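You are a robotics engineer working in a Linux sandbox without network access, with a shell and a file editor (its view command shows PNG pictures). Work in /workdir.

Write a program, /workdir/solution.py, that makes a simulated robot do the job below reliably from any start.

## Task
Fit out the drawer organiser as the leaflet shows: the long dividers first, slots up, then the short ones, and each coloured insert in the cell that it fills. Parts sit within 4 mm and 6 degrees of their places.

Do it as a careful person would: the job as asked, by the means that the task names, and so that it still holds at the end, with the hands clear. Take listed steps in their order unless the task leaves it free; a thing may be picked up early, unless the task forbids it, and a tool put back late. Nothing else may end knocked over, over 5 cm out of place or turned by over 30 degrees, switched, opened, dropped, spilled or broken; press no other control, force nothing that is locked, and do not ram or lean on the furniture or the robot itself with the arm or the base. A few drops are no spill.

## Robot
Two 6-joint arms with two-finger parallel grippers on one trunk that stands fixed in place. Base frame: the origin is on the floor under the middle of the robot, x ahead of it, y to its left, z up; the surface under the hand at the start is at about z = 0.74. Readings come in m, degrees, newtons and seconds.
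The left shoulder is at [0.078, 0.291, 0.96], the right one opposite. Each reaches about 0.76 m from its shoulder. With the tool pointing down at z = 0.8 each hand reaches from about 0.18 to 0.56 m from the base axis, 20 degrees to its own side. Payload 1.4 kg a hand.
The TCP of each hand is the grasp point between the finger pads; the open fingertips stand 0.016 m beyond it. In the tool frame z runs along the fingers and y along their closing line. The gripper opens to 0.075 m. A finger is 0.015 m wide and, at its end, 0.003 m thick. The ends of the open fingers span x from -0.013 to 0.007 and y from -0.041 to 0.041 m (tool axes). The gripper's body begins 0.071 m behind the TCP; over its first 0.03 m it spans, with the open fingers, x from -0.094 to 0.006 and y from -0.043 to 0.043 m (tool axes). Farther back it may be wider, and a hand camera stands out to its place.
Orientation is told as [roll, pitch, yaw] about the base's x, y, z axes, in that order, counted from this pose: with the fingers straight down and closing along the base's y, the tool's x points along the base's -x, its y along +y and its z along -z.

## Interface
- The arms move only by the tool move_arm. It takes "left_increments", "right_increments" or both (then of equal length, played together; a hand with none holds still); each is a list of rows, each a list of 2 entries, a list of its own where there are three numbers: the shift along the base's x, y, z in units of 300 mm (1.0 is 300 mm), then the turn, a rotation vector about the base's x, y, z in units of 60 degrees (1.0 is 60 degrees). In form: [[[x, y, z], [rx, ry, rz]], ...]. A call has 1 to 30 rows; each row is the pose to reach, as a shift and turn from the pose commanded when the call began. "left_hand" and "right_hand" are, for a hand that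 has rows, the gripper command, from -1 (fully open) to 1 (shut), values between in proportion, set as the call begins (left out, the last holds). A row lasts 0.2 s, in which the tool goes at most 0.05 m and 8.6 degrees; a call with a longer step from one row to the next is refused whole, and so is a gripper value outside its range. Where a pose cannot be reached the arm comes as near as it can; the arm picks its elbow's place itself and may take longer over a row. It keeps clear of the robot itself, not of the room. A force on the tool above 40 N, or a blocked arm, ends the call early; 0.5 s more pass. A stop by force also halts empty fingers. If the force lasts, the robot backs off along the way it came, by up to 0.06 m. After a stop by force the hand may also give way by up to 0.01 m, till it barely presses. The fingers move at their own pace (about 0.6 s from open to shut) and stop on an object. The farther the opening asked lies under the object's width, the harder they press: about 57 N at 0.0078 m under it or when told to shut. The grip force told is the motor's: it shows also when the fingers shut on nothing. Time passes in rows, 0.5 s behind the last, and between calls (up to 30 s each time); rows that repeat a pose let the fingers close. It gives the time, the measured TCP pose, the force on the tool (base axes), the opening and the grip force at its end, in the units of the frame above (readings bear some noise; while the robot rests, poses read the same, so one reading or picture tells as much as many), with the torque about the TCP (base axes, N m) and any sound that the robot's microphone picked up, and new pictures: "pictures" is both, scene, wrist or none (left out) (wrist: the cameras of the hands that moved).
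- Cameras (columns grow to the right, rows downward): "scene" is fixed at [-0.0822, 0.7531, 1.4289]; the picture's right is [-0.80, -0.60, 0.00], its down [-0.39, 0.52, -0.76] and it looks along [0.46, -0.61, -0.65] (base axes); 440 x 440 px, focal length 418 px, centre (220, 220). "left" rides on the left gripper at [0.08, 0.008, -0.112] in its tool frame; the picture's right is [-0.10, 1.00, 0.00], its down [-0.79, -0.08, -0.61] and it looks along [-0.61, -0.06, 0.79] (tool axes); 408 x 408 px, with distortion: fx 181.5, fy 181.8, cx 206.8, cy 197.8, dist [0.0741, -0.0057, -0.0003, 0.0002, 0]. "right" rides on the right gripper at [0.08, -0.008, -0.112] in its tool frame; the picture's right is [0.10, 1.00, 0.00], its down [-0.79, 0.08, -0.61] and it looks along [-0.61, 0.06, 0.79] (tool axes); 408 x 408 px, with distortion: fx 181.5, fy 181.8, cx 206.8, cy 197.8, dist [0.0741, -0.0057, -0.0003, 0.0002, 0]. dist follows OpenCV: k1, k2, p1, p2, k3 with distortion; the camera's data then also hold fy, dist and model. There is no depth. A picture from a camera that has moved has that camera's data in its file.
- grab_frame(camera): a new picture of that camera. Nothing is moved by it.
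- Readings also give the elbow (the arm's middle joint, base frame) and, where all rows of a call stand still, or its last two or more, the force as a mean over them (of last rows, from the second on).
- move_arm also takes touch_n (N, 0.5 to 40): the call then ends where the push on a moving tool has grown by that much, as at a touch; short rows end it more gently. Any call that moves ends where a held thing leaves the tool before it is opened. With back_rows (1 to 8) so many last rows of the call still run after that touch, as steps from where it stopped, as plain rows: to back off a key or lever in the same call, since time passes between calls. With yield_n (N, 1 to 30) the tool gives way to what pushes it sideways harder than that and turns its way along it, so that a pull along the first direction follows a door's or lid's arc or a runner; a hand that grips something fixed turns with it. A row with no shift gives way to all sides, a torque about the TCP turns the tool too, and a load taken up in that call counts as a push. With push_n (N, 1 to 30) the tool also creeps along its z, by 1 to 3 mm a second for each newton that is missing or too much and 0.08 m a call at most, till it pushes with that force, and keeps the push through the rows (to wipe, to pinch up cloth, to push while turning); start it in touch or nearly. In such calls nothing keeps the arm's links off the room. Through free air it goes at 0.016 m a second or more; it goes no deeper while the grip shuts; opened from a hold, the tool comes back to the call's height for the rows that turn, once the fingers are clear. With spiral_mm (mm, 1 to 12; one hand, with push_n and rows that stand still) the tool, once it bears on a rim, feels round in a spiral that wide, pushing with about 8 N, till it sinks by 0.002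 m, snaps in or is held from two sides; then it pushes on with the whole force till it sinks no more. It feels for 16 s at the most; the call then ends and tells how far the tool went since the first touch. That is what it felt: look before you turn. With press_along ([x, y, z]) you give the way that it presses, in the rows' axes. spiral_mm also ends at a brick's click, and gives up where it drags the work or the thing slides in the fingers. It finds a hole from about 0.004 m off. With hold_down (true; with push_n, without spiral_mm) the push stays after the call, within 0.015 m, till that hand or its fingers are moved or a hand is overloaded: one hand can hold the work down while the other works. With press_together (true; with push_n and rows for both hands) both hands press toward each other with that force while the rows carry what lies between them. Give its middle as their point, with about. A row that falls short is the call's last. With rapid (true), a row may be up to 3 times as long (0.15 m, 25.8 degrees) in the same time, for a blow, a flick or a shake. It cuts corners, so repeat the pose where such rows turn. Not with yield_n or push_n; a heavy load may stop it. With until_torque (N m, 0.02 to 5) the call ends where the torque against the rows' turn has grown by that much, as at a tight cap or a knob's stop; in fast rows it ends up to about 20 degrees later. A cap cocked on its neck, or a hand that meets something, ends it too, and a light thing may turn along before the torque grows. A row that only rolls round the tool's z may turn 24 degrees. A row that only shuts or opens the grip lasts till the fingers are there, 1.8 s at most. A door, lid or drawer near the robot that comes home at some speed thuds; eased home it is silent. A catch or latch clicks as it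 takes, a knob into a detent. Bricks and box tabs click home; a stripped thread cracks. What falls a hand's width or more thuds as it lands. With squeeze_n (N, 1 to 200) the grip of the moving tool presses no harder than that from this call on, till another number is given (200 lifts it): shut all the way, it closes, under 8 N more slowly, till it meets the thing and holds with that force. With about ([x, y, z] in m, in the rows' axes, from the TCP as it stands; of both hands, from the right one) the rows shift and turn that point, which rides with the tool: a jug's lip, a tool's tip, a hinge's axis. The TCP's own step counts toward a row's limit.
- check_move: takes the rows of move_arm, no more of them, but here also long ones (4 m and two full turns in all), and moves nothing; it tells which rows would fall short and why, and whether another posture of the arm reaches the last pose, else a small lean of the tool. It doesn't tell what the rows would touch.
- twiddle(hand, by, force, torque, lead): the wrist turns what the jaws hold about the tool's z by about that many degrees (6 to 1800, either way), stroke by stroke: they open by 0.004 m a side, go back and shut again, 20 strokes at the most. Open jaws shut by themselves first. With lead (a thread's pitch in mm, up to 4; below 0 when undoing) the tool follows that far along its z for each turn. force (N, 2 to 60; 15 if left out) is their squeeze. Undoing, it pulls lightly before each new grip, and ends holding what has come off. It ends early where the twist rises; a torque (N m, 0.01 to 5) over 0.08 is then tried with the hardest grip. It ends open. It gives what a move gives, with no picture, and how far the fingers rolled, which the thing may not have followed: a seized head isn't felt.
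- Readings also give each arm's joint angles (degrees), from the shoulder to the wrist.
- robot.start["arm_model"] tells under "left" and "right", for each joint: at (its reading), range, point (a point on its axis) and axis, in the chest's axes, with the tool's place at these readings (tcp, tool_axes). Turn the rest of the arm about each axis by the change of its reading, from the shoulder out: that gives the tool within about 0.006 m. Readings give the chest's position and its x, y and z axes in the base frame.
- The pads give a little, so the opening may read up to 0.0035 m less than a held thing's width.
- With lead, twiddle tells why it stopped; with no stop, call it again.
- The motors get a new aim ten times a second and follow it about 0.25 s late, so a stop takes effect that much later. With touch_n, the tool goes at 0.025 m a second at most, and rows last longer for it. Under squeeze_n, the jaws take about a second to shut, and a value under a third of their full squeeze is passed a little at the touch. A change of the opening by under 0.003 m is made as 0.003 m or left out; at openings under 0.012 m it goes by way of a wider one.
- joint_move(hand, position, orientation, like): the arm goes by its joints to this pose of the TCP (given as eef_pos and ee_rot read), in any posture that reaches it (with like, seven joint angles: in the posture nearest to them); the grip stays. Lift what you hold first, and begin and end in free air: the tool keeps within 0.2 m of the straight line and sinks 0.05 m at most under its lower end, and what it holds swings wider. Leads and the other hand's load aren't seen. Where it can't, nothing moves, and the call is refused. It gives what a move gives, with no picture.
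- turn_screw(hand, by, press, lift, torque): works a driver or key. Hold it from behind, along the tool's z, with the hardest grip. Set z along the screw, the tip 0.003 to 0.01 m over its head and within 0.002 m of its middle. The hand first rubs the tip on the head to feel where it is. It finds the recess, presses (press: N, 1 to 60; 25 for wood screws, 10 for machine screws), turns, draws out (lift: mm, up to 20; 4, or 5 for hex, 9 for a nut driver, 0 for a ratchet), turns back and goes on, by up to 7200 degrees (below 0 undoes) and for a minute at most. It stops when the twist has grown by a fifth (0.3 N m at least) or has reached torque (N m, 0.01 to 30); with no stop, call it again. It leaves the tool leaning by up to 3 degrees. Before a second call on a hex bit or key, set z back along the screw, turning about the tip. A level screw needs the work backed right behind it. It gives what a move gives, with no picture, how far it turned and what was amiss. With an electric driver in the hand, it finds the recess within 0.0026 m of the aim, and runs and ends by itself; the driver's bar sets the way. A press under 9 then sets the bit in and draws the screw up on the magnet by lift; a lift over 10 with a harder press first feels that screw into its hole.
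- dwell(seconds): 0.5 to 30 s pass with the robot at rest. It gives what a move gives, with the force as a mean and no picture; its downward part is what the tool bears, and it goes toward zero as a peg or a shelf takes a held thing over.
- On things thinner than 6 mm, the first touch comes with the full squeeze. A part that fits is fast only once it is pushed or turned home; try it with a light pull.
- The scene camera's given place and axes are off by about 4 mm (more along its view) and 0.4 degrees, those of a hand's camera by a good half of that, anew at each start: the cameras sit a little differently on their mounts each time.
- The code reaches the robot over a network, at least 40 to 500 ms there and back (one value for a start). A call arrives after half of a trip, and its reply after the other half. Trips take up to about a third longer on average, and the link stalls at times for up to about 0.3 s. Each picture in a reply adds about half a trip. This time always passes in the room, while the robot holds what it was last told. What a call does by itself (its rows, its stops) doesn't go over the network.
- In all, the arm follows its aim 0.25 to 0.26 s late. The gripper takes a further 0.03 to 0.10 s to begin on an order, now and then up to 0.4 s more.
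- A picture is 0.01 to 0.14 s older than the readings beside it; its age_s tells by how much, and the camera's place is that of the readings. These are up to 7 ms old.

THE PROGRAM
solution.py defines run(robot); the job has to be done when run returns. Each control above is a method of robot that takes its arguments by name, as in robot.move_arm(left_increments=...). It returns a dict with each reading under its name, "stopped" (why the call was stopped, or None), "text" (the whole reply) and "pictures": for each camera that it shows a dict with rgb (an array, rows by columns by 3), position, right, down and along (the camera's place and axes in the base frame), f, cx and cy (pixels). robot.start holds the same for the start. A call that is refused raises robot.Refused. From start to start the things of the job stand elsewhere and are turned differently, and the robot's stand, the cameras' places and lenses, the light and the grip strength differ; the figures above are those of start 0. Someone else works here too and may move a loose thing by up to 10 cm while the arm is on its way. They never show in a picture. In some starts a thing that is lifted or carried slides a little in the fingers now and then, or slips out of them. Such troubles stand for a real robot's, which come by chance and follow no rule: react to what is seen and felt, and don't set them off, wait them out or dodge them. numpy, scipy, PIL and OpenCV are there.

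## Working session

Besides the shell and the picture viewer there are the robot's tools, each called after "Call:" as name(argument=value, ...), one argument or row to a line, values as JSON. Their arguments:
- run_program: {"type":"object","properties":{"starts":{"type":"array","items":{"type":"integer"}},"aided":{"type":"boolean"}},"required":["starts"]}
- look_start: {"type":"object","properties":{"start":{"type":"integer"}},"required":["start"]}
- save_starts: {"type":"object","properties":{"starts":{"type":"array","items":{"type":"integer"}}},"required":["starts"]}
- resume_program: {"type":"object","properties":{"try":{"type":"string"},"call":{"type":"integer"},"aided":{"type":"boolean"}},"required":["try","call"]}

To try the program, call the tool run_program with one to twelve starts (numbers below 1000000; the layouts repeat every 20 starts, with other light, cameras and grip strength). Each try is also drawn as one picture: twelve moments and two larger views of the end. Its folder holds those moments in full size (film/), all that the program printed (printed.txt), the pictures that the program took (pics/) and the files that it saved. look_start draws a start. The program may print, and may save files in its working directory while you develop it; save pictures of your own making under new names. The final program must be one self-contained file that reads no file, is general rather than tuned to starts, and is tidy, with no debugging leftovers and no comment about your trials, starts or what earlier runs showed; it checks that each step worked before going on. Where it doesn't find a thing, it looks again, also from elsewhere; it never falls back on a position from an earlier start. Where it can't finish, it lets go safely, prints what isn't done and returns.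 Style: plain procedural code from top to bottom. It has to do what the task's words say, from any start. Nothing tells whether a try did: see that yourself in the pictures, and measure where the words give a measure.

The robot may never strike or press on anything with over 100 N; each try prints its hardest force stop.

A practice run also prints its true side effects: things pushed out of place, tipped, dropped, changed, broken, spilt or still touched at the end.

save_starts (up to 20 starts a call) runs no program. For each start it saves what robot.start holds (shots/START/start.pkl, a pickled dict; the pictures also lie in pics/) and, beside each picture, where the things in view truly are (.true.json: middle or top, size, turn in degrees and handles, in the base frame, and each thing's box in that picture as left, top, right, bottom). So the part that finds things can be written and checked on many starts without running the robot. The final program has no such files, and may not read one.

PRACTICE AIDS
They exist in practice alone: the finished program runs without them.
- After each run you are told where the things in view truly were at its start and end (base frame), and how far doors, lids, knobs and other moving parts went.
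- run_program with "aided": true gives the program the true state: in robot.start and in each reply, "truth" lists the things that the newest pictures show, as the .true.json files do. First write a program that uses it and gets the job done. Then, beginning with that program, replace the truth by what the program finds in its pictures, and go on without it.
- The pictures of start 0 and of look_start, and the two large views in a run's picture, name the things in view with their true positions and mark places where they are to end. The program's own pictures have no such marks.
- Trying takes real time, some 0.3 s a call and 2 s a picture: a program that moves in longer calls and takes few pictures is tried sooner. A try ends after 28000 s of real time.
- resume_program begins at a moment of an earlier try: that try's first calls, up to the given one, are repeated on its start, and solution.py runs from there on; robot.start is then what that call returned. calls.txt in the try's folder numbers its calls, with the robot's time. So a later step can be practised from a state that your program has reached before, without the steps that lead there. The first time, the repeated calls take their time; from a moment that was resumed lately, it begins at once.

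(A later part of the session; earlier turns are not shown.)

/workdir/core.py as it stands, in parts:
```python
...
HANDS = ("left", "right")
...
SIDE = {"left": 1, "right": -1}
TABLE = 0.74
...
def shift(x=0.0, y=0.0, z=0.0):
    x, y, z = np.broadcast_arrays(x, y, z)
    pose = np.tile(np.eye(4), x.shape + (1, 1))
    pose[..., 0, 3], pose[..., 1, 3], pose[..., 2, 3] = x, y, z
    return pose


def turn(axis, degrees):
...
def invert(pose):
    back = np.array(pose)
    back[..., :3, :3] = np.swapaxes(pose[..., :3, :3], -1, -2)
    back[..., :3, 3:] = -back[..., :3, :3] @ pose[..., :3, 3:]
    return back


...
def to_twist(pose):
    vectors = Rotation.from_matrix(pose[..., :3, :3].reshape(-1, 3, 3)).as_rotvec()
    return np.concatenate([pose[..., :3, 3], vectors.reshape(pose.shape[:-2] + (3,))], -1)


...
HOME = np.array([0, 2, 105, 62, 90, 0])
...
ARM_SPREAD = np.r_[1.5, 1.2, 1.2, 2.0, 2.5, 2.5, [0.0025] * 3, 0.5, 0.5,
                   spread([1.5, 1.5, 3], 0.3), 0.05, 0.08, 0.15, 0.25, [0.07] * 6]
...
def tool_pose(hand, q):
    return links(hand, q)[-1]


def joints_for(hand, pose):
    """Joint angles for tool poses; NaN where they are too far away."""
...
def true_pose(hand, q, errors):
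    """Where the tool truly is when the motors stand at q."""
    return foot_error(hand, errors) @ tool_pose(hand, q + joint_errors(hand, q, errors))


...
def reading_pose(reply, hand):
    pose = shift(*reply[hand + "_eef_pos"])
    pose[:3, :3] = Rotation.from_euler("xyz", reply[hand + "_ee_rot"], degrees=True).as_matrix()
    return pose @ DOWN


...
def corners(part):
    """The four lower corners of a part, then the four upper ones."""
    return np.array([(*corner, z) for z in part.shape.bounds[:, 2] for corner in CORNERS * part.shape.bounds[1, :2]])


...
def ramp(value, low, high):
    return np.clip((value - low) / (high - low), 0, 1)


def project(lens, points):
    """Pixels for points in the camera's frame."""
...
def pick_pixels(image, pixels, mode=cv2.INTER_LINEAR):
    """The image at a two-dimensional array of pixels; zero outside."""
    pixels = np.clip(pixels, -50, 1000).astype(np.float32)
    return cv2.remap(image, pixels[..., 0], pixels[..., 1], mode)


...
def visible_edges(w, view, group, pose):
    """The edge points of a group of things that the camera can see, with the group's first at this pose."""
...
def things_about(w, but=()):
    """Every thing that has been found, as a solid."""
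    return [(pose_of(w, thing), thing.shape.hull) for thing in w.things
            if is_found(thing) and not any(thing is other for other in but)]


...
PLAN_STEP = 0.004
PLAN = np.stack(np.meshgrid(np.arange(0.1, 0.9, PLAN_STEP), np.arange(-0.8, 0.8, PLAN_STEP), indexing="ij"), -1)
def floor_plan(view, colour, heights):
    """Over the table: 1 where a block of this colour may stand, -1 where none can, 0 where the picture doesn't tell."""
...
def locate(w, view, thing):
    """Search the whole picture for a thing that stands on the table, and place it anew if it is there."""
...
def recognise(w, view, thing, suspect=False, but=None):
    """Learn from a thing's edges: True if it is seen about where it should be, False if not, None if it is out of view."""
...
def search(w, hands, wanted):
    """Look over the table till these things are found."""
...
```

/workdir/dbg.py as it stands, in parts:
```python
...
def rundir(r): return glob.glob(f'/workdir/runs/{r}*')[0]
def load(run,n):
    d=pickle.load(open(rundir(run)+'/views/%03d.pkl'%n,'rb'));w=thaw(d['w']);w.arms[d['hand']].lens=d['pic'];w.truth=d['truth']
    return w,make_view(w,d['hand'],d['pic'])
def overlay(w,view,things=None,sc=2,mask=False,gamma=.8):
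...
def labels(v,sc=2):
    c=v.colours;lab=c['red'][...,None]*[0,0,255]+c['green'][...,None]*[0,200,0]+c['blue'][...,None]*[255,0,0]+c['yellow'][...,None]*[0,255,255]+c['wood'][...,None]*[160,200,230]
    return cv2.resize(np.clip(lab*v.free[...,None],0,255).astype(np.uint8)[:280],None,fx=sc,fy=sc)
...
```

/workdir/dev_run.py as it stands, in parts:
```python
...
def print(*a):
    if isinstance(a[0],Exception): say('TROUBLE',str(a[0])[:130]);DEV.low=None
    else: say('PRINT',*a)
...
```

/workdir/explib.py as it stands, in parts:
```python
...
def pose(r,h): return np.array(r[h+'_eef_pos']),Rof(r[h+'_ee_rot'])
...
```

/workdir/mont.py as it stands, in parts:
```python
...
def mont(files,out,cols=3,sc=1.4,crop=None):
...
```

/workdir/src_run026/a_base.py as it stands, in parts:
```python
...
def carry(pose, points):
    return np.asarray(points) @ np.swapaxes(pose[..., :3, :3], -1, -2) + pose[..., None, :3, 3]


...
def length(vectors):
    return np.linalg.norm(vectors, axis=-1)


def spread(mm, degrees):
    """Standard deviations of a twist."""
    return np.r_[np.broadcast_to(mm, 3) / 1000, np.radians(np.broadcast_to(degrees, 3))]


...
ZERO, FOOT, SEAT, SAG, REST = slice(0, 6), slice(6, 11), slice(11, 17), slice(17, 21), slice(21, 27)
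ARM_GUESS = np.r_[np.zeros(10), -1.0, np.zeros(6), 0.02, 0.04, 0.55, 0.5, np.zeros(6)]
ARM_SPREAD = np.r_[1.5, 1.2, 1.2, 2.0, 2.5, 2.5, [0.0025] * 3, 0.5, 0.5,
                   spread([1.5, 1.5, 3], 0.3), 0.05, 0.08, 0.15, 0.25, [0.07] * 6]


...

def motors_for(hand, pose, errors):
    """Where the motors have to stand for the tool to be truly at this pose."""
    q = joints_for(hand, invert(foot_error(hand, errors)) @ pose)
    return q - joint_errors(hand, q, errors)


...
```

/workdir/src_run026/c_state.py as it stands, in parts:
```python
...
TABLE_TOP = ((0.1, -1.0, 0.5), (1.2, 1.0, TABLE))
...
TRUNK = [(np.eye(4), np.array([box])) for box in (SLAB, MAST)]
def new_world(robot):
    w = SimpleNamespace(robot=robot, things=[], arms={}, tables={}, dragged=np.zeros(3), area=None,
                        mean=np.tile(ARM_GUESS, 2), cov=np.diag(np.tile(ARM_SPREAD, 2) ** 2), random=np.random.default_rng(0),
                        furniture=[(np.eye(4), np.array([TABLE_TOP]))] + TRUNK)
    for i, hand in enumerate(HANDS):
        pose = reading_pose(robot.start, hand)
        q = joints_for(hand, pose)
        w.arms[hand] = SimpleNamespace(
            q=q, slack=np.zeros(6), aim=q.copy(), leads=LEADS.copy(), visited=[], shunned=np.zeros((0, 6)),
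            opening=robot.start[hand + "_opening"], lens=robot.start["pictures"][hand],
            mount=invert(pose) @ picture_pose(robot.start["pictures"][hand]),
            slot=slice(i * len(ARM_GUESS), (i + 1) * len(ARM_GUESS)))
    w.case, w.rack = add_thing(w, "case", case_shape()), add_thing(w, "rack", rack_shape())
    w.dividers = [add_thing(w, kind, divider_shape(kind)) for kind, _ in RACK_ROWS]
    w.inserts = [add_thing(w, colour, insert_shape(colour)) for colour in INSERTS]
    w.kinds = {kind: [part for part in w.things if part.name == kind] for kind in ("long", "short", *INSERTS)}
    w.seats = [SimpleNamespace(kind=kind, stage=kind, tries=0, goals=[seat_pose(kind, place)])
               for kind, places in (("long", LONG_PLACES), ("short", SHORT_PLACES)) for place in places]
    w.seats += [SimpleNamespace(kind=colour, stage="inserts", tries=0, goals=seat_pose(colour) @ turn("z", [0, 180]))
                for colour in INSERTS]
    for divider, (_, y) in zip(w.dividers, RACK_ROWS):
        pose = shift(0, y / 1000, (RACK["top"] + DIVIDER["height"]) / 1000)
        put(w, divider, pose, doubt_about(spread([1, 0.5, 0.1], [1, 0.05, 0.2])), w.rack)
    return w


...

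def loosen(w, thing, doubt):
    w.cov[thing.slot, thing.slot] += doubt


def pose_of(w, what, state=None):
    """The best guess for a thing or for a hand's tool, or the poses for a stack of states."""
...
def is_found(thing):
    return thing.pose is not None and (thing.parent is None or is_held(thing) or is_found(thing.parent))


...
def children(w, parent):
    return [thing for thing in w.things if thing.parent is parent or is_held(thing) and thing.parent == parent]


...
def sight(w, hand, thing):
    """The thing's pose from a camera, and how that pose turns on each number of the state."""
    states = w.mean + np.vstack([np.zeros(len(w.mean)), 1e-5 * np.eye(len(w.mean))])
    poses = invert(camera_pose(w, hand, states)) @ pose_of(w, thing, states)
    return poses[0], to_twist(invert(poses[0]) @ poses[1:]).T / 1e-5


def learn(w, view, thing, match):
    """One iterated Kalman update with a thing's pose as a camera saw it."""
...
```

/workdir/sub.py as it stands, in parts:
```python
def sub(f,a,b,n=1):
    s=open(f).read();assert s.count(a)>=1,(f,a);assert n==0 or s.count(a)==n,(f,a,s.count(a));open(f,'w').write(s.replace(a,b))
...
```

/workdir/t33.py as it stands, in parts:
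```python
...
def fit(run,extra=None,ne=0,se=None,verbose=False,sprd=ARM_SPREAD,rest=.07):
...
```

```bash
cd /workdir && (OMP_NUM_THREADS=1 python3 t32.py 026_start0 026_start2 026_start4 026_start5 026_start11 026_start12 026_start13 026_start15 026_start16 026_start17 026_start18 026_start19 | tr '\n' ' ') && cat > t34.py <<'E'
from t33 import *
sp=ARM_SPREAD.copy();sp[6:9]=.012;sp[17:21]=.05,.08,.15,.3
R={}
for f in [f[4:-4] for f in sorted(glob.glob('cal/*.pkl'))]:
    c,chi,P=fit(f,sprd=sp);R[f]=P
    w,_=load(f,1)
    print(f,'cost %.0f'%c,[round(float(np.median(v)),1) for v in chi.values()],[round(np.percentile(v,90)) for v in chi.values()])
    for h,p in zip(HANDS,P): print('   ',(p*U)[:11],(p*U)[17:])
pickle.dump(R,open('fits.pkl','wb'))
E
python3 t34.py
```

```text
('026_start0', 75) ('026_start2', 71) ('026_start4', 52) ('026_start5', 76) ('026_start11', 54) ('026_start12', 50) ('026_start13', 57) ('026_start15', 63) ('026_start16', 74) ('026_start17', 48) ('026_start18', 70) ('026_start19', 77) 026_start0 cost 153 [3.9, 3.4] [8, 7]
    [ 0.77  0.54  0.17  0.32  2.62 -3.09  1.89 -4.51 -3.89 -0.   -1.82] [0.04 0.06 0.39 0.98]
    [-0.11 -0.1   0.19  1.05 -0.63  0.36  4.73 -1.71 -2.09 -0.11 -0.64] [0.04 0.01 0.35 0.71]
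026_start11 cost 183 [10.3, 4.1] [24, 8]
    [ 0.2   0.45  0.66  4.45 -0.71 -0.36 21.88  4.62 -1.65  0.29 -1.2 ] [0.04 0.07 0.53 0.95]
    [ -0.32   0.43  -0.04  -2.4   -0.54   0.42 -11.64  -0.18   0.12   0.01  -0.86] [ 0.03 -0.03  0.43  0.7 ]
026_start12 cost 245 [9.2, 8.0] [22, 31]
    [-0.61  0.29 -0.14  6.1  -1.23  1.02 22.73 -0.65 -5.5   0.2  -0.62] [0.02 0.04 0.06 0.6 ]
    [ 0.3   0.19  0.19 -1.66  0.41  2.86 -8.75 -4.93 -3.08  0.05 -1.04] [ 0.05 -0.08  0.27  0.81]
026_start13 cost 184 [6.6, 4.2] [13, 11]
    [-0.1   0.31 -0.33  2.66 -0.18 -2.    9.65 -1.38 -2.78 -0.06 -0.53] [0.02 0.04 0.87 0.59]
    [ 0.1   0.2   0.3   0.05 -0.08  0.62  1.21 -2.25 -1.01  0.   -0.81] [ 0.03 -0.01  0.35  1.07]
026_start15 cost 180 [5.9, 3.9] [16, 10]
    [ 0.16  0.55  0.34 -0.34  0.65 -2.1   0.45 -2.63 -0.49  0.   -1.23] [0.04 0.04 0.31 0.95]
    [ 0.6   1.05 -0.06 -0.81  1.75  2.14 -2.44 -0.41  0.07  0.13 -1.29] [0.03 0.02 0.4  0.95]
026_start16 cost 682 [6.6, 5.3] [20, 32]
    [ -0.43   0.35   0.3   -3.12  -1.39  -1.07 -11.88   0.73  -0.21   0.17  -1.15] [ 0.05 -0.01  0.33  0.64]
    [-0.49  0.43  0.37  1.03 -1.16  0.74  3.16 -0.83 -1.68 -0.06 -0.81] [ 0.02 -0.08  0.42  1.01]
026_start17 cost 171 [4.9, 7.5] [18, 19]
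    [-0.5   0.45 -0.61  1.81 -1.26  2.11  5.8   1.55 -3.18 -0.02 -0.91] [0.04 0.11 0.15 0.87]
    [ 0.68  0.03  0.67 -2.09  2.14 -0.61 -4.57  0.6   0.74  0.4  -1.04] [0.06 0.03 0.3  0.81]
026_start18 cost 178 [5.1, 3.4] [14, 8]
    [ 0.63  0.52  0.44  1.08  2.67  0.42  5.37 -3.44 -1.59 -0.07 -1.11] [ 0.03 -0.03  0.49  1.04]
    [-0.02  0.97  0.12  0.27  0.62 -1.38  1.23  1.66 -0.26  0.01 -1.41] [0.02 0.02 0.47 0.68]
026_start19 cost 259 [5.4, 6.1] [16, 17]
    [-0.43  1.16  0.14  3.16 -2.11  1.9  12.96  4.6  -3.38  0.11 -1.92] [0.04 0.02 0.41 0.84]
    [  0.01   0.04   0.15  -3.26  -0.65   2.   -13.79  -3.56   1.11  -0.23  -0.68] [ 0.05 -0.04  0.46  0.82]
026_start2 cost 246 [8.1, 3.9] [32, 10]
    [ 0.19 -0.8   0.98  0.96  0.96 -1.66  5.85 -2.69 -1.69  0.05 -0.65] [ 0.06 -0.04  0.34  0.87]
    [ 0.23  0.71  0.8  -0.56  0.91 -2.    0.54  2.77 -0.07  0.07 -1.53] [ 0.04 -0.02  0.38  0.91]
026_start4 cost 159 [5.4, 6.2] [15, 11]
    [-0.02  0.27  0.22 -1.26 -0.23  1.24 -3.99  1.17 -0.28  0.06 -0.82] [0.03 0.03 0.28 0.75]
    [-0.11  0.26  0.94  1.45 -0.59 -0.57  9.03 -0.78 -2.47 -0.05 -1.13] [ 0.04 -0.03  0.36  0.5 ]
026_start5 cost 312 [4.9, 6.4] [15, 14]
    [ 0.08  0.96 -0.15  0.87  0.17 -7.11  2.86 -4.38 -1.   -0.01 -1.19] [0.02 0.02 0.41 0.82]
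    [ 0.05  0.14 -0.37  4.43  0.52 -1.27 16.71  1.48 -5.2   0.45 -0.74] [0.06 0.03 0.3  1.06]
027_start21 cost 216 [4.8, 6.7] [21, 12]
    [ 0.65  0.32 -0.    0.94  2.61  0.43  2.84 -3.01 -1.63 -0.08 -0.78] [ 0.04 -0.02  0.49  0.99]
    [-0.13 -0.02  0.34 -2.02 -1.05  0.71 -5.53 -2.9   2.1   0.1  -0.63] [0.04 0.04 0.34 0.99]
027_start23 cost 202 [5.8, 3.5] [15, 9]
    [-0.23  0.59  0.16 -0.29 -0.5   2.27 -0.3   0.97 -1.42  0.02 -1.2 ] [0.03 0.02 0.36 0.89]
    [-0.23  0.16  0.52 -1.29 -0.93 -0.66 -4.7  -1.2  -1.37 -0.01 -1.08] [ 0.05 -0.05  0.43  0.97]
027_start25 cost 369 [7.2, 11.8] [12, 122]
    [ 0.06  0.64  0.07  0.9   0.16 -7.16  3.34 -3.81 -0.65 -0.04 -1.19] [ 0.05 -0.02  0.65  0.84]
    [ 0.09  0.43 -0.1   4.11  0.49 -0.84 15.68  0.97 -1.44  0.24 -0.7 ] [ 0.02 -0.    0.34  1.05]
027_start26 cost 161 [3.8, 3.4] [10, 15]
    [-0.11  0.52 -0.18 -2.11 -0.13 -0.47 -8.45 -0.38  0.72 -0.02 -0.96] [0.03 0.06 0.31 0.53]
    [-0.54  0.34 -0.07 -1.79 -1.71 -4.91 -8.91  0.81 -0.35 -0.17 -0.75] [ 0.04 -0.05  0.39  0.56]
027_start27 cost 237 [6.1, 6.2] [16, 17]
    [ 0.26  0.77 -0.02  0.24  0.61 -0.98  1.6  -0.25 -0.83 -0.04 -1.32] [0.04 0.04 0.34 0.78]
    [-0.71  0.75 -0.52 -1.3  -1.92 -0.35 -7.65 -1.25  0.04 -0.02 -0.96] [0.03 0.05 0.29 0.76]
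027_start29 cost 205 [4.5, 4.2] [13, 25]
    [ 0.48  0.58 -0.27 -0.99  1.49 -0.85 -4.93 -1.5  -0.37 -0.17 -1.12] [0.04 0.04 0.48 0.79]
    [ -0.23   0.6    0.08  -3.48  -0.02   0.81 -15.05  -0.58   1.06   0.15  -1.  ] [0.03 0.   0.33 0.62]
027_start30 cost 323 [5.1, 6.3] [19, 20]
    [-0.11  0.92  0.02  2.9   0.83 -0.35 11.76 -2.11 -1.74 -0.04 -1.37] [0.02 0.08 0.29 0.75]
    [ 0.23  0.73  1.02  1.49 -0.9   2.8   9.57 -6.7  -1.43  0.03 -1.62] [ 0.04 -0.02  0.32  0.84]
027_start34 cost 187 [8.1, 5.5] [13, 15]
    [-0.04  0.58  0.77 -0.26  0.18 -1.8   1.29 -2.03  0.44 -0.05 -1.3 ] [ 0.04 -0.01  0.38  0.9 ]
    [ 1.05  0.39  0.44  4.78  1.97 -3.53 20.14  0.74 -8.13 -0.31 -1.39] [ 0.04 -0.08  0.28  0.65]
027_start37 cost 258 [4.9, 5.6] [12, 12]
    [-0.5   0.34 -0.04  1.61 -1.37  2.23  5.87  1.91 -2.52  0.07 -0.88] [0.04 0.02 0.35 0.83]
    [ 0.79  0.01  0.57 -2.11  2.2  -0.61 -4.53  0.24  0.95  0.25 -0.84] [0.04 0.04 0.33 1.09]
027_start39 cost 304 [9.6, 6.9] [21, 18]
    [-0.46  1.18  0.15  2.98 -2.16  2.33 12.79  4.73 -2.58  0.18 -1.9 ] [0.04 0.03 0.48 1.02]
    [  0.13   0.06  -0.3   -3.11  -0.52   1.62 -14.31  -4.04   0.79  -0.25  -0.53] [0.04 0.   0.42 0.67]
```

```bash
cd /workdir
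cat > t35.py <<'E'
from t33 import *
R=pickle.load(open('fits.pkl','rb'));rows=[];seen=set()
for f,P in R.items():
    s=int(f.split('start')[1])
    if s%20 in seen: continue
    seen.add(s%20);w,_=load(f,1)
    st=pickle.load(open('shots/%d/start.pkl'%(s%20),'rb'))
    for h,p in zip(HANDS,P):
        e=np.r_[p,np.zeros(6)];q=joints_for(h,reading_pose(st,h))
        d=true_pose(h,q,e)@invert(tool_pose(h,q));dp=(true_pose(h,q,e)-tool_pose(h,q))[:3,3]*1e3
        rows.append((h,e,q,dp));print(s,h[0],q.round(0),'dpos',dp,'rot',np.degrees(to_twist(d)[3:]))
E=np.array([r[1][:21]*U for r in rows]);print('mean',E.mean(0));print('sd  ',E.std(0))
D=np.array([r[3] for r in rows]);print('dpos mean',D.mean(0),'sd',D.std(0))
sg=np.array([SIDE[r[0]] for r in rows])
X=np.c_[np.ones(len(E)),E[:,:6],E[:,9:11]]
for k,Y in zip('xyz',(E[:,6],E[:,7]*sg,E[:,8])):
    Xk=X.copy();Xk[:,7]*=sg
    c=np.linalg.lstsq(Xk,Y,rcond=None)[0];print(k,c,'res sd',(Y-Xk@c).std())
print(np.corrcoef(E[:,[0,1,2,3,4,5,9,10,17,18,19,20]].T))
E
python3 t35.py
```

```text
0 l [28. 10. 96. 74. 90. 28.] dpos [ 0.4   2.95 -2.19] rot [ 3.16 -1.59 -3.81]
0 r [-26.   6. 101.  74.  90. -26.] dpos [ 0.25  2.18 -0.23] rot [ 1.08  0.37 -0.48]
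11 l [-21.   6. 101.  73.  91. -21.] dpos [ 1.62 -6.14  1.34] rot [-2.62  4.25 -0.54]
11 r [ 9.  3. 97. 80. 90.  9.] dpos [-0.99  1.95  0.7 ] rot [ 0.85 -2.76 -0.73]
12 l [32. 16. 87. 75. 90. 31.] dpos [ 0.75 11.35 -0.43] rot [2.58 5.61 1.69]
12 r [39.  6. 89. 84. 89. 38.] dpos [-3.63  2.45 -1.79] rot [ 0.64 -2.3  -2.57]
13 l [33. 20. 83. 76. 89. 33.] dpos [ 0.72  6.03 -0.51] rot [ 1.45  2.11 -1.9 ]
13 r [27. 10. 83. 86. 89. 27.] dpos [-0.62 -1.46 -0.29] rot [-0.25 -0.14 -0.53]
15 l [-30.   6.  96.  79.  91. -30.] dpos [-0.97 -0.21 -1.09] rot [ 0.04 -0.04 -2.27]
15 r [-37.   5.  90.  84.  91. -36.] dpos [-1.25 -3.52 -0.92] rot [-1.01  0.07 -1.56]
16 l [-20.   7. 101.  73.  91. -19.] dpos [-0.1   3.68 -0.95] rot [-0.36 -3.7  -0.67]
16 r [  9.   4. 103.  73.  89.   9.] dpos [-1.19  0.36  0.56] rot [ 0.85  0.94 -1.23]
17 l [18. 16. 88. 75. 91. 18.] dpos [-1.39  1.08 -0.4 ] rot [-0.46  1.84  2.61]
17 r [-23.   6. 101.  74.  91. -23.] dpos [-0.9  -4.91 -1.05] rot [-1.93 -1.04  1.26]
18 l [30. 13. 92. 75. 89. 30.] dpos [ 2.36  3.17 -1.45] rot [ 3.31 -0.62 -0.19]
18 r [29. 13. 82. 84. 89. 29.] dpos [ 0.09 -1.54 -0.4 ] rot [-1.34 -0.31  1.34]
19 l [-29.   6. 101.  74.  91. -29.] dpos [ 2.51 -7.51 -0.52] rot [-4.01  1.26  2.38]
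19 r [17. 15. 90. 76. 89. 17.] dpos [-1.17  3.95  0.52] rot [ 1.28 -3.25 -1.96]
2 l [-20.   6. 100.  74.  91. -20.] dpos [-1.89 -2.19  1.01] rot [ 0.46  0.95 -1.86]
2 r [-47.   5.  87.  87.  91. -46.] dpos [-1.48 -0.83 -2.62] rot [ 0.25 -0.11  2.24]
4 l [24.  3. 95. 81. 89. 24.] dpos [-0.92 -2.09 -1.01] rot [-0.35 -1.14  1.26]
4 r [40.  8. 86. 85. 89. 40.] dpos [ 0.72 -5.54 -3.02] rot [-1.37  1.39  0.44]
5 l [-30.   5. 102.  74.  91. -30.] dpos [ 0.14 -0.47 -0.39] rot [-0.94  0.55 -7.21]
5 r [-36.   5.  93.  81.  90. -36.] dpos [ 1.34  9.18 -1.59] rot [2.81 3.34 1.36]
21 l [-18.   7. 100.  74.  91. -18.] dpos [-1.6   0.1   1.27] rot [ 1.99  1.3  -0.27]
21 r [-49.   3. 104.  73.  90. -49.] dpos [ 0.18 -5.29 -1.2 ] rot [-0.14 -2.24 -0.83]
23 l [40.  9. 87. 83. 90. 40.] dpos [-0.75 -1.65 -2.03] rot [ 0.12 -0.27  2.5 ]
23 r [-38.   5. 101.  73.  90. -38.] dpos [-0.6  -2.99 -1.89] rot [ 0.36 -2.09  0.44]
26 l [-36.   5. 102.  73.  91. -35.] dpos [-1.9   4.9  -0.76] rot [ 0.61 -2.06 -0.36]
26 r [-31.   6. 101.  74.  90. -31.] dpos [-0.07 -5.34 -0.07] rot [ 0.42 -2.93  4.39]
27 l [-30.   5.  97.  78.  91. -30.] dpos [-0.28  0.49 -0.43] rot [-0.22  0.21 -1.25]
27 r [28. 10. 96. 74. 89. 28.] dpos [-2.44  3.59  0.76] rot [ 1.97 -0.65 -0.31]
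29 l [30. 14. 82. 83. 91. 30.] dpos [-0.62 -1.62  0.09] rot [ 1.05 -2.02 -1.3 ]
29 r [27. 10. 84. 86. 89. 27.] dpos [-2.05  5.89 -0.36] rot [ 1.37 -3.28 -1.03]
30 l [-21.   7. 100.  74.  91. -21.] dpos [-2.28 -4.12  0.72] rot [-0.87  2.99 -0.29]
30 r [-45.   2.  90.  87.  91. -45.] dpos [ 4.49  3.78 -4.03] rot [ 3.05  0.11 -2.53]
34 l [-44.   4. 102.  73.  91. -43.] dpos [-0.77 -1.6  -2.16] rot [-0.82 -0.26 -1.78]
34 r [-23.   6. 102.  73.  91. -23.] dpos [1.75 4.49 0.43] rot [0.14 4.43 4.68]
mean [ 0.03  0.44  0.2   0.29  0.08 -0.38  1.6  -0.91 -1.38  0.02 -1.07 -0.33  0.08  0.52  0.01  0.    0.04  0.04  0.01  0.37  0.81]
sd   [0.41 0.36 0.4  2.29 1.27 2.06 9.47 2.41 1.98 0.15 0.33 1.43 1.5  3.17 0.14 0.12 0.11 0.01 0.04 0.12 0.15]
dpos mean [-0.33  0.33 -0.69] sd [1.54 4.23 1.2 ]
x [-0.46  2.13  0.6   3.45  4.08 -0.62 -0.04 -2.57  0.11] res sd 0.8480781300151472
y [ 0.4   7.62  0.06  0.   -0.05 -3.23  0.65 -1.09  0.04] res sd 0.5858362306866789
z [ 0.47 -0.41  3.45  2.32 -0.65 -0.02 -0.02 -1.92  3.4 ] res sd 0.8815994926610925
[[ 1.   -0.03  0.3   0.09  0.89 -0.16 -0.09 -0.32  0.26 -0.14  0.18  0.32]
 [-0.03  1.   -0.28  0.08 -0.01 -0.04 -0.07 -0.68 -0.57  0.29  0.08 -0.04]
 [ 0.3  -0.28  1.   -0.02  0.14  0.02  0.07 -0.27  0.38 -0.47  0.02  0.16]
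 [ 0.09  0.08 -0.02  1.    0.05 -0.09  0.11 -0.11 -0.23  0.18 -0.05  0.08]
 [ 0.89 -0.01  0.14  0.05  1.   -0.21 -0.05 -0.22  0.13 -0.05  0.15  0.29]
 [-0.16 -0.04  0.02 -0.09 -0.21  1.    0.17  0.09 -0.01  0.02 -0.21  0.17]
 [-0.09 -0.07  0.07  0.11 -0.05  0.17  1.   -0.    0.25  0.34 -0.21  0.22]
 [-0.32 -0.68 -0.27 -0.11 -0.22  0.09 -0.    1.    0.01 -0.08  0.03 -0.12]
 [ 0.26 -0.57  0.38 -0.23  0.13 -0.01  0.25  0.01  1.   -0.23 -0.12  0.23]
 [-0.14  0.29 -0.47  0.18 -0.05  0.02  0.34 -0.08 -0.23  1.   -0.1  -0.01]
 [ 0.18  0.08  0.02 -0.05  0.15 -0.21 -0.21  0.03 -0.12 -0.1   1.    0.07]
 [ 0.32 -0.04  0.16  0.08  0.29  0.17  0.22 -0.12  0.23 -0.01  0.07  1.  ]]
```

```bash
cd /workdir && cat > t36.py <<'E'
from t33 import *
from scipy.optimize import minimize
R=pickle.load(open('fits.pkl','rb'));rows=[];seen=set()
for f,P in R.items():
    s=int(f.split('start')[1])
    if s%20 in seen: continue
    seen.add(s%20);rows+=[(h,np.r_[p,np.zeros(6)]) for h,p in zip(HANDS,P)]
def D(q): return np.array([(true_pose(h,q,e)-tool_pose(h,q))[:3,3]*1e3*[1,SIDE[h],1] for h,e in rows])
def Q(x): return np.r_[x[:4],90,0]
for x0 in ([0,10,90,80],[0,30,60,90]):
    r=minimize(lambda x:D(Q(x)).var(0).sum(),x0,method='Nelder-Mead');d=D(Q(r.x));print(r.x,tool_pose('left',Q(r.x))[:3,3],d.mean(0),d.std(0),np.abs(d).max(0))
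for q in ([0,10,90,80,90,0],[0,25,90,65,90,0],[0,40,80,60,90,0],HOME): d=D(np.array(q,float));print(q,tool_pose('left',np.array(q,float))[:3,3],d.mean(0),d.std(0),np.abs(d).max(0))
E=np.array([e[:21]*U for h,e in rows]);print(np.polyfit(E[:,4],E[:,0],1),np.std(E[:,0]-.29*E[:,4]),np.abs(E).max(0))
E
python3 t36.py
```

```text
[ 0.73 33.78 74.23 69.95] [0.44 0.3  0.92] [-0.52  0.47  0.23] [0.74 0.67 0.59] [2.89 2.08 1.43]
[ 0.73 33.78 74.23 69.95] [0.44 0.3  0.92] [-0.52  0.47  0.23] [0.74 0.67 0.59] [2.89 2.08 1.43]
[0, 10, 90, 80, 90, 0] [0.33 0.3  1.  ] [-0.71  0.49  0.32] [0.73 1.13 0.66] [2.92 3.03 1.61]
[0, 25, 90, 65, 90, 0] [0.39 0.3  0.91] [-0.46  0.46  0.35] [0.71 0.79 0.68] [2.63 2.12 1.84]
[0, 40, 80, 60, 90, 0] [0.45 0.3  0.85] [-0.35  0.42  0.24] [0.71 0.71 0.76] [2.47 2.1  1.92]
[  0   2 105  62  90   0] [0.34 0.3  0.97] [-1.16  0.49  0.11] [0.84 1.06 1.74] [3.62 2.79 3.93]
[0.29 0.01] 0.18302361290951424 [ 1.05  1.16  1.02  6.1   2.67  7.11 22.73  6.7   8.13  0.45  1.92  3.11  3.39  6.65  0.25  0.29  0.34  0.06  0.11  0.87  1.07]
```

```bash
cd /workdir && cat > t37.py <<'E'
import re,glob,numpy as np
np.set_printoptions(precision=2,suppress=True,linewidth=200)
R=[]
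for f in glob.glob('runs/02[67]_start*/log.txt'):
    s=int(f.split('start')[1].split('/')[0])
    if s in(22,25,28,39): continue
    for l in open(f):
        m=re.search(r'learn (\w+?)\d? q([\d.]+) n(\d+) s(\d+) \[(.*)\|',l)
        if m: R.append((m[1],float(m[2]),int(m[3]),int(m[4]),np.linalg.norm([float(x) for x in m[5].split()])))
for k in('case','rack','long','short','red','green','blue','yellow'):
    for lo,hi in((0,25),(25,100),(100,250),(250,2000)):
        q=np.array([r[1:] for r in R if r[0]==k and lo<=r[2]<hi])
        if len(q)>20: print(k,lo,hi,len(q),'q',np.percentile(q[:,0],[0.5,2,10,50]),'s',np.percentile(q[:,2],[50,90,99]),'move',np.percentile(q[:,3],[50,90,99]))
E
python3 t37.py
```

```text
case 0 25 34 q [0.42 0.47 0.53 0.73] s [ 1.    7.   16.01] move [1.27 2.79 3.89]
case 25 100 178 q [0.46 0.49 0.54 0.67] s [ 2.    6.   11.23] move [1.26 2.48 5.34]
case 100 250 300 q [0.46 0.5  0.57 0.71] s [ 2.    9.   22.01] move [1.21 2.97 7.62]
case 250 2000 2757 q [0.44 0.49 0.54 0.69] s [ 4. 14. 32.] move [ 0.94  2.58 10.73]
rack 0 25 117 q [0.36 0.37 0.44 0.72] s [0.   1.   2.84] move [0.1  0.35 5.27]
rack 25 100 745 q [0.4  0.43 0.53 0.72] s [0. 2. 7.] move [0.2  4.16 8.89]
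rack 100 250 750 q [0.43 0.47 0.54 0.69] s [ 1.    6.   22.51] move [ 0.24  3.64 11.49]
rack 250 2000 685 q [0.48 0.5  0.55 0.7 ] s [ 4.   21.   42.32] move [ 0.77  3.68 16.05]
long 25 100 284 q [0.34 0.4  0.51 0.67] s [ 0.  2. 11.] move [0.   1.02 7.89]
long 100 250 210 q [0.38 0.42 0.52 0.67] s [ 1.  5. 10.] move [0.32 1.26 3.7 ]
long 250 2000 250 q [0.49 0.51 0.56 0.7 ] s [ 2.  7. 17.] move [0.57 2.23 7.68]
short 0 25 23 q [0.39 0.4  0.44 0.6 ] s [0.   1.   5.12] move [0.   0.37 1.04]
short 25 100 481 q [0.34 0.36 0.45 0.59] s [0. 2. 7.] move [0.1  1.02 3.17]
short 100 250 686 q [0.41 0.46 0.54 0.67] s [ 1.  6. 16.] move [0.43 2.32 5.57]
red 25 100 128 q [0.38 0.46 0.51 0.6 ] s [ 1.    4.   22.68] move [1.43 3.59 9.01]
red 100 250 229 q [0.32 0.43 0.5  0.61] s [ 1.    7.   15.44] move [ 1.57  4.71 23.92]
green 25 100 163 q [0.39 0.42 0.49 0.59] s [ 1.   5.  12.9] move [1.42 4.09 7.09]
green 100 250 208 q [0.44 0.46 0.51 0.62] s [ 2.    8.   15.86] move [ 2.2   6.02 23.28]
blue 25 100 252 q [0.48 0.49 0.52 0.62] s [ 1.    7.   14.96] move [ 1.1   4.67 14.26]
blue 100 250 134 q [0.44 0.47 0.53 0.63] s [ 2.    7.   17.35] move [ 1.85  5.46 18.41]
yellow 25 100 123 q [0.4  0.5  0.52 0.62] s [ 1.  5. 10.] move [0.71 4.74 8.54]
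yellow 100 250 238 q [0.43 0.46 0.53 0.63] s [ 1.    5.3  16.63] move [1.01 3.9  8.91]
```

```bash
cd /workdir && cat sub.py && cp -r src src_ctx6 && cat > e1.py <<'E'
from sub import *
sub('src/a_base.py','''ARM_GUESS = np.r_[np.zeros(10), -1.0, np.zeros(6), 0.02, 0.04, 0.55, 0.5, np.zeros(6)]
ARM_SPREAD = np.r_[1.5, 1.2, 1.2, 2.0, 2.5, 2.5, [0.0025] * 3, 0.5, 0.5,
                   spread([1.5, 1.5, 3], 0.3), 0.05, 0.08, 0.15, 0.25, [0.07] * 6]
''','''ARM_GUESS = np.r_[0, 0.4, 0.2, np.zeros(7), -1.05, np.zeros(6), 0.04, 0.01, 0.38, 0.8, np.zeros(6)]
ARM_SPREAD = np.r_[0.6, 0.6, 0.6, 2.8, 1.8, 2.8, [0.0015] * 3, 0.25, 0.45,
                   spread([1.7, 1.7, 3.5], 0.2), 0.03, 0.06, 0.15, 0.2, [0.07] * 6]
MID_REACH = np.array([0, 30, 80, 68, 90, 0])
''')
sub('src/a_base.py','''def motors_for(''','''def arm_prior(hand):
    """The mean and the covariance of an arm's errors; at mid-reach they turn the tool, but hardly shift it."""
    ties = np.eye(len(ARM_GUESS))
    shifts = (true_pose(hand, MID_REACH, 1e-5 * ties) - tool_pose(hand, MID_REACH))[:, :3, 3].T / 1e-5
    shifts[:, REST] = shifts[:, FOOT][:, :3] = 0
    ties[FOOT][:3] -= shifts
    return ties @ ARM_GUESS, ties @ np.diag(ARM_SPREAD ** 2) @ ties.T


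def motors_for(''')
sub('src/c_state.py','''    w = SimpleNamespace(robot=robot, things=[], arms={}, tables={}, dragged=np.zeros(3), area=None,
                        mean=np.tile(ARM_GUESS, 2), cov=np.diag(np.tile(ARM_SPREAD, 2) ** 2), random=np.random.default_rng(0),
                        furniture=[(np.eye(4), np.array([TABLE_TOP]))] + TRUNK)
''','''    size = len(HANDS) * len(ARM_GUESS)
    w = SimpleNamespace(robot=robot, things=[], arms={}, tables={}, dragged=np.zeros(3), area=None,
                        mean=np.zeros(size), cov=np.zeros((size, size)), random=np.random.default_rng(0),
                        furniture=[(np.eye(4), np.array([TABLE_TOP]))] + TRUNK)
''')
sub('src/c_state.py','''    w.case, w.rack = add''','''    forget_arms(w)
    w.case, w.rack = add''')
sub('src/c_state.py','''def loosen(''','''def forget_arms(w):
    for hand, arm in w.arms.items():
        w.cov[arm.slot] = w.cov[:, arm.slot] = 0
        w.mean[arm.slot], w.cov[arm.slot, arm.slot] = arm_prior(hand)


def loosen(''')
E
python3 e1.py && python3 build.py && cat > t38.py <<'E'
from t33 import *
R=pickle.load(open('fits.pkl','rb'))
for h in HANDS:
    m,c=arm_prior(h);print(m[:21]*U,np.sqrt(np.diag(c))[:21]*U)
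    print([round(float((p[HANDS.index(h)]-m[:21])@np.linalg.inv(c[:21,:21])@(p[HANDS.index(h)]-m[:21]))) for p in R.values()])
E
python3 t38.py
cat > t39.py <<'E'
# locate with calibrated arms on partial views: how often false?
from t30 import *
import copy
def job(run):
    out=[];rng=np.random.default_rng(0);N=len(glob.glob(rundir(run)+'/views/*.pkl'))
    for n in [3,4,5,6,7,8,9,10]+list(rng.choice(np.arange(11,N),10,replace=False)):
        for name in('case','rack'):
            w,v=load(run,n);t=getattr(w,name)
            if not is_found(t) or not recognise(w,v,t): continue
            p=sight(w,v.hand,t)[0];g=[t]+children(w,t);k=visible_edges(w,v,g,p).weights.sum()
            if k<60: continue
            fr=(pick_pixels(v.free,project(v.lens,carry(p,t.shape.skin))[None])>.5).mean()
            t.last=pose_of(w,t) if n>10 else None;Q=[]
            core.learn=lambda w,v,t,m:(Q.append(m),learn(w,v,t,m))
            t0=time.time();r=locate(w,v,t);core.learn=learn
            if r:
                c=carry(sight(w,v.hand,t)[0],corners(t));d=length(c[:,None]-carry(p,corners(t))).min(1).max()*1e3
            out.append((run,n,name,k,fr,r,d if r else -1,Q[0].quality if r else 0,Q[0].edges.weights.sum() if r else 0,time.time()-t0))
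    return out
if __name__=='__main__':
    runs=['027_start%d'%s for s in(21,23,26,27,29,30,34,37)]+['026_start%d'%s for s in(0,2,19,12)]
    with Pool(2) as p: R=sum(p.map(job,runs),[])
    for name in('case','rack'):
        for lo,hi in((0,.3),(.3,.5),(.5,.7),(.7,1.1)):
            S=[r for r in R if r[2]==name and lo<=r[4]<hi];print(name,lo,hi,'n',len(S),'right',sum(r[5] and r[6]<8 for r in S),'none',sum(not r[5] for r in S),'false',['%.0fmm q%.2f'%r[6:8] for r in S if r[5] and r[6]>=8],'t%.1f'%np.mean([r[9] for r in S]))
E
time OMP_NUM_THREADS=1 python3 t39.py
```

```text
def sub(f,a,b,n=1):
    s=open(f).read();assert s.count(a)>=1,(f,a);assert n==0 or s.count(a)==n,(f,a,s.count(a));open(f,'w').write(s.replace(a,b))
def cut(f,a,b,new):
    "replace from marker a up to (not including) marker b"
    s=open(f).read();i=s.index(a);j=s.index(b,i+1) if b else len(s);open(f,'w').write(s[:i]+new+s[j:])
[ 0.    0.4   0.2   0.    0.    0.    1.07  0.   -1.1   0.   -1.05  0.    0.    0.    0.    0.    0.    0.04  0.01  0.38  0.8 ] [ 0.6   0.6   0.6   2.8   1.8   2.8  12.33  7.    6.01  0.25  0.45  1.7   1.7   3.5   0.2   0.2   0.2   0.03  0.06  0.15  0.2 ]
[14, 11, 23, 23, 6, 8, 15, 11, 13, 12, 9, 11, 8, 7, 15, 6, 4, 7, 11, 4, 7, 13]
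[ 0.    0.4   0.2   0.    0.    0.    1.07  0.   -1.1   0.   -1.05  0.    0.    0.    0.    0.    0.    0.04  0.01  0.38  0.8 ] [ 0.6   0.6   0.6   2.8   1.8   2.8  12.33  7.    6.01  0.25  0.45  1.7   1.7   3.5   0.2   0.2   0.2   0.03  0.06  0.15  0.2 ]
[6, 5, 15, 7, 7, 10, 12, 10, 12, 7, 10, 13, 7, 8, 10, 14, 7, 6, 13, 18, 13, 12]
case 0 0.3 n 21 right 0 none 21 false [] t0.3
case 0.3 0.5 n 25 right 7 none 16 false ['114mm q0.53', '128mm q0.45'] t0.4
case 0.5 0.7 n 38 right 18 none 17 false ['30mm q0.54', '71mm q0.53', '51mm q0.51'] t0.5
case 0.7 1.1 n 95 right 82 none 10 false ['127mm q0.44', '71mm q0.53', '36mm q0.43'] t0.9
rack 0 0.3 n 19 right 0 none 19 false [] t0.3
rack 0.3 0.5 n 19 right 0 none 19 false [] t0.3
rack 0.5 0.7 n 27 right 8 none 17 false ['32mm q0.69', '23mm q0.66'] t0.4
rack 0.7 1.1 n 74 right 38 none 32 false ['103mm q0.45', '50mm q0.57', '38mm q0.49', '48mm q0.52'] t0.7
real	2m18.038s
user	4m24.944s
sys	0m3.377s
```

```bash
cd /workdir && cat > t40.py <<'E'
# cache test cases for locate, and score the guesses
from t30 import *
def cases(run):
    out=[];rng=np.random.default_rng(0);N=len(glob.glob(rundir(run)+'/views/*.pkl'))
    for n in [3,4,5,6,7,8,9,10]+list(rng.choice(np.arange(11,N//2),8,replace=False)):
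        for name in('case','rack'):
            w,v=load(run,n);t=getattr(w,name)
            if not is_found(t) or not recognise(w,v,t): continue
            p=sight(w,v.hand,t)[0]
            fr=(pick_pixels(v.free,project(v.lens,carry(p,t.shape.skin))[None])>.5).mean()
            if fr>.35: out.append((run,int(n),name,fr,p,pose_of(w,t)))
    return out
if __name__=='__main__':
    runs=['027_start%d'%s for s in(21,23,26,27,29,30,34,37)]+['026_start%d'%s for s in(0,2,19,12)]
    with Pool(2) as p: pickle.dump(sum(p.map(cases,runs),[]),open('loc.pkl','wb'))
E
OMP_NUM_THREADS=1 python3 t40.py; cat > t41.py <<'E'
from t30 import *
def dist(t,a,b): return length(carry(a,corners(t))[:,None]-carry(b,corners(t))).min(1).max()*1e3
def guesses2(w,view,thing,count,sup,mask,thr,zs):
    shape=thing.shape;low,high=shape.bounds
    plan=floor_plan(view,shape.colour,zs)
    if mask:
        for pose,boxes in things_about(w,but=[thing]+children(w,thing)):
            local=(PLAN-pose[:2,3])@pose[:2,:2];plan[(np.abs(local)<boxes[:,1,:2].max(0)).all(-1)]=-1
    rim=.012;reach=int((length(high[:2])+2*rim)/PLAN_STEP)
    cells=np.stack(np.meshgrid(*[np.arange(-reach,reach+1)*PLAN_STEP]*2,indexing="ij"),-1);yaws=np.arange(0,180,3);scores=[]
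    for yaw in yaws:
        beyond=(np.abs(cells@turn("z",yaw)[:2,:2])-high[:2]).max(-1)
        inside,around=ramp(-beyond,-.002,.002),(beyond>.002)&(beyond<rim)
        scores.append(cv2.filter2D(plan,-1,(inside/inside.sum()-.3*around/around.sum()).astype(np.float32),borderType=cv2.BORDER_CONSTANT))
    best,which,poses=np.max(scores,0),np.argmax(scores,0),[]
    while len(poses)<count and best.max()>thr:
        cell=np.unravel_index(best.argmax(),best.shape);poses.append(shift(*PLAN[cell],TABLE-low[2])@turn("z",yaws[which[cell]]));best[length(PLAN-PLAN[cell])<sup]=0
    return poses
def job(c):
    run,n,name,fr,p,P=c;w,v=load(run,n);t=getattr(w,name);z=(TABLE+.008,TABLE+t.shape.bounds[1,2]-.002);z2=(TABLE+.008,TABLE+.056)
    return [min([dist(t,g,P) for g in guesses2(w,v,t,*a)],default=999) for a in((3,.12,0,.45,z),(6,.03,0,.45,z),(6,.03,1,.45,z),(6,.03,1,.3,z),(6,.03,1,.3,z2),(4,.04,1,.3,z2))]
if __name__=='__main__':
    C=pickle.load(open('loc.pkl','rb'))
    with Pool(2) as p: R=np.array(p.map(job,C))
    for name in('case','rack'):
        for lo,hi in((.35,.7),(.7,1.1)):
            k=[c[2]==name and lo<=c[3]<hi for c in C];print(name,lo,sum(k));print('  <15',(R[k]<15).sum(0),'<30',(R[k]<30).sum(0),'<60',(R[k]<60).sum(0))
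E
time OMP_NUM_THREADS=1 python3 t41.py
```

```text
case 0.35 52
  <15 [16 23 28 32 32 31] <30 [22 27 33 38 38 39] <60 [27 31 38 45 45 43]
case 0.7 79
  <15 [55 60 60 60 60 60] <30 [69 72 74 74 74 73] <60 [73 73 75 75 75 75]
rack 0.35 44
  <15 [1 0 2 4 1 1] <30 [ 4  9 10 14  5  4] <60 [ 4 10 18 23 13 11]
rack 0.7 69
  <15 [32 33 36 36 23 20] <30 [39 43 46 46 42 41] <60 [45 47 53 53 52 49]
real	3m26.471s
user	6m29.937s
sys	0m12.710s
```

```bash
cd /workdir && cat > t42.py <<'E'
from t41 import *
C=[c for c in pickle.load(open('loc.pkl','rb')) if c[3]>.7];ims=[]
for name,most in(('rack',4),('case',2)):
    k=0;seen=set()
    for c in C:
        if c[2]!=name or c[0] in seen or k>=most: continue
        run,n,name,fr,p,P=c;w,v=load(run,n);t=getattr(w,name)
        d=min([dist(t,g,P) for g in guesses2(w,v,t,6,.03,1,.3,(TABLE+.008,TABLE+t.shape.bounds[1,2]-.002))],default=999)
        if d>60:
            seen.add(run);k+=1;print(run,n,name,fr,d);ims+=[overlay(w,v,sc=1),labels(v,1)]
mont(ims,'v/a.png',4,1)
E
python3 t42.py
```

```text
027_start23 3 rack 0.7694805194805194 74.24051032588804
027_start26 64 rack 0.9318181818181818 63.611462056239326
027_start27 19 rack 1.0 137.987852598689
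027_start29 28 rack 1.0 237.89196640946483
027_start26 9 case 0.9783549783549783 86.7999204484014
027_start29 64 case 1.0 999
```

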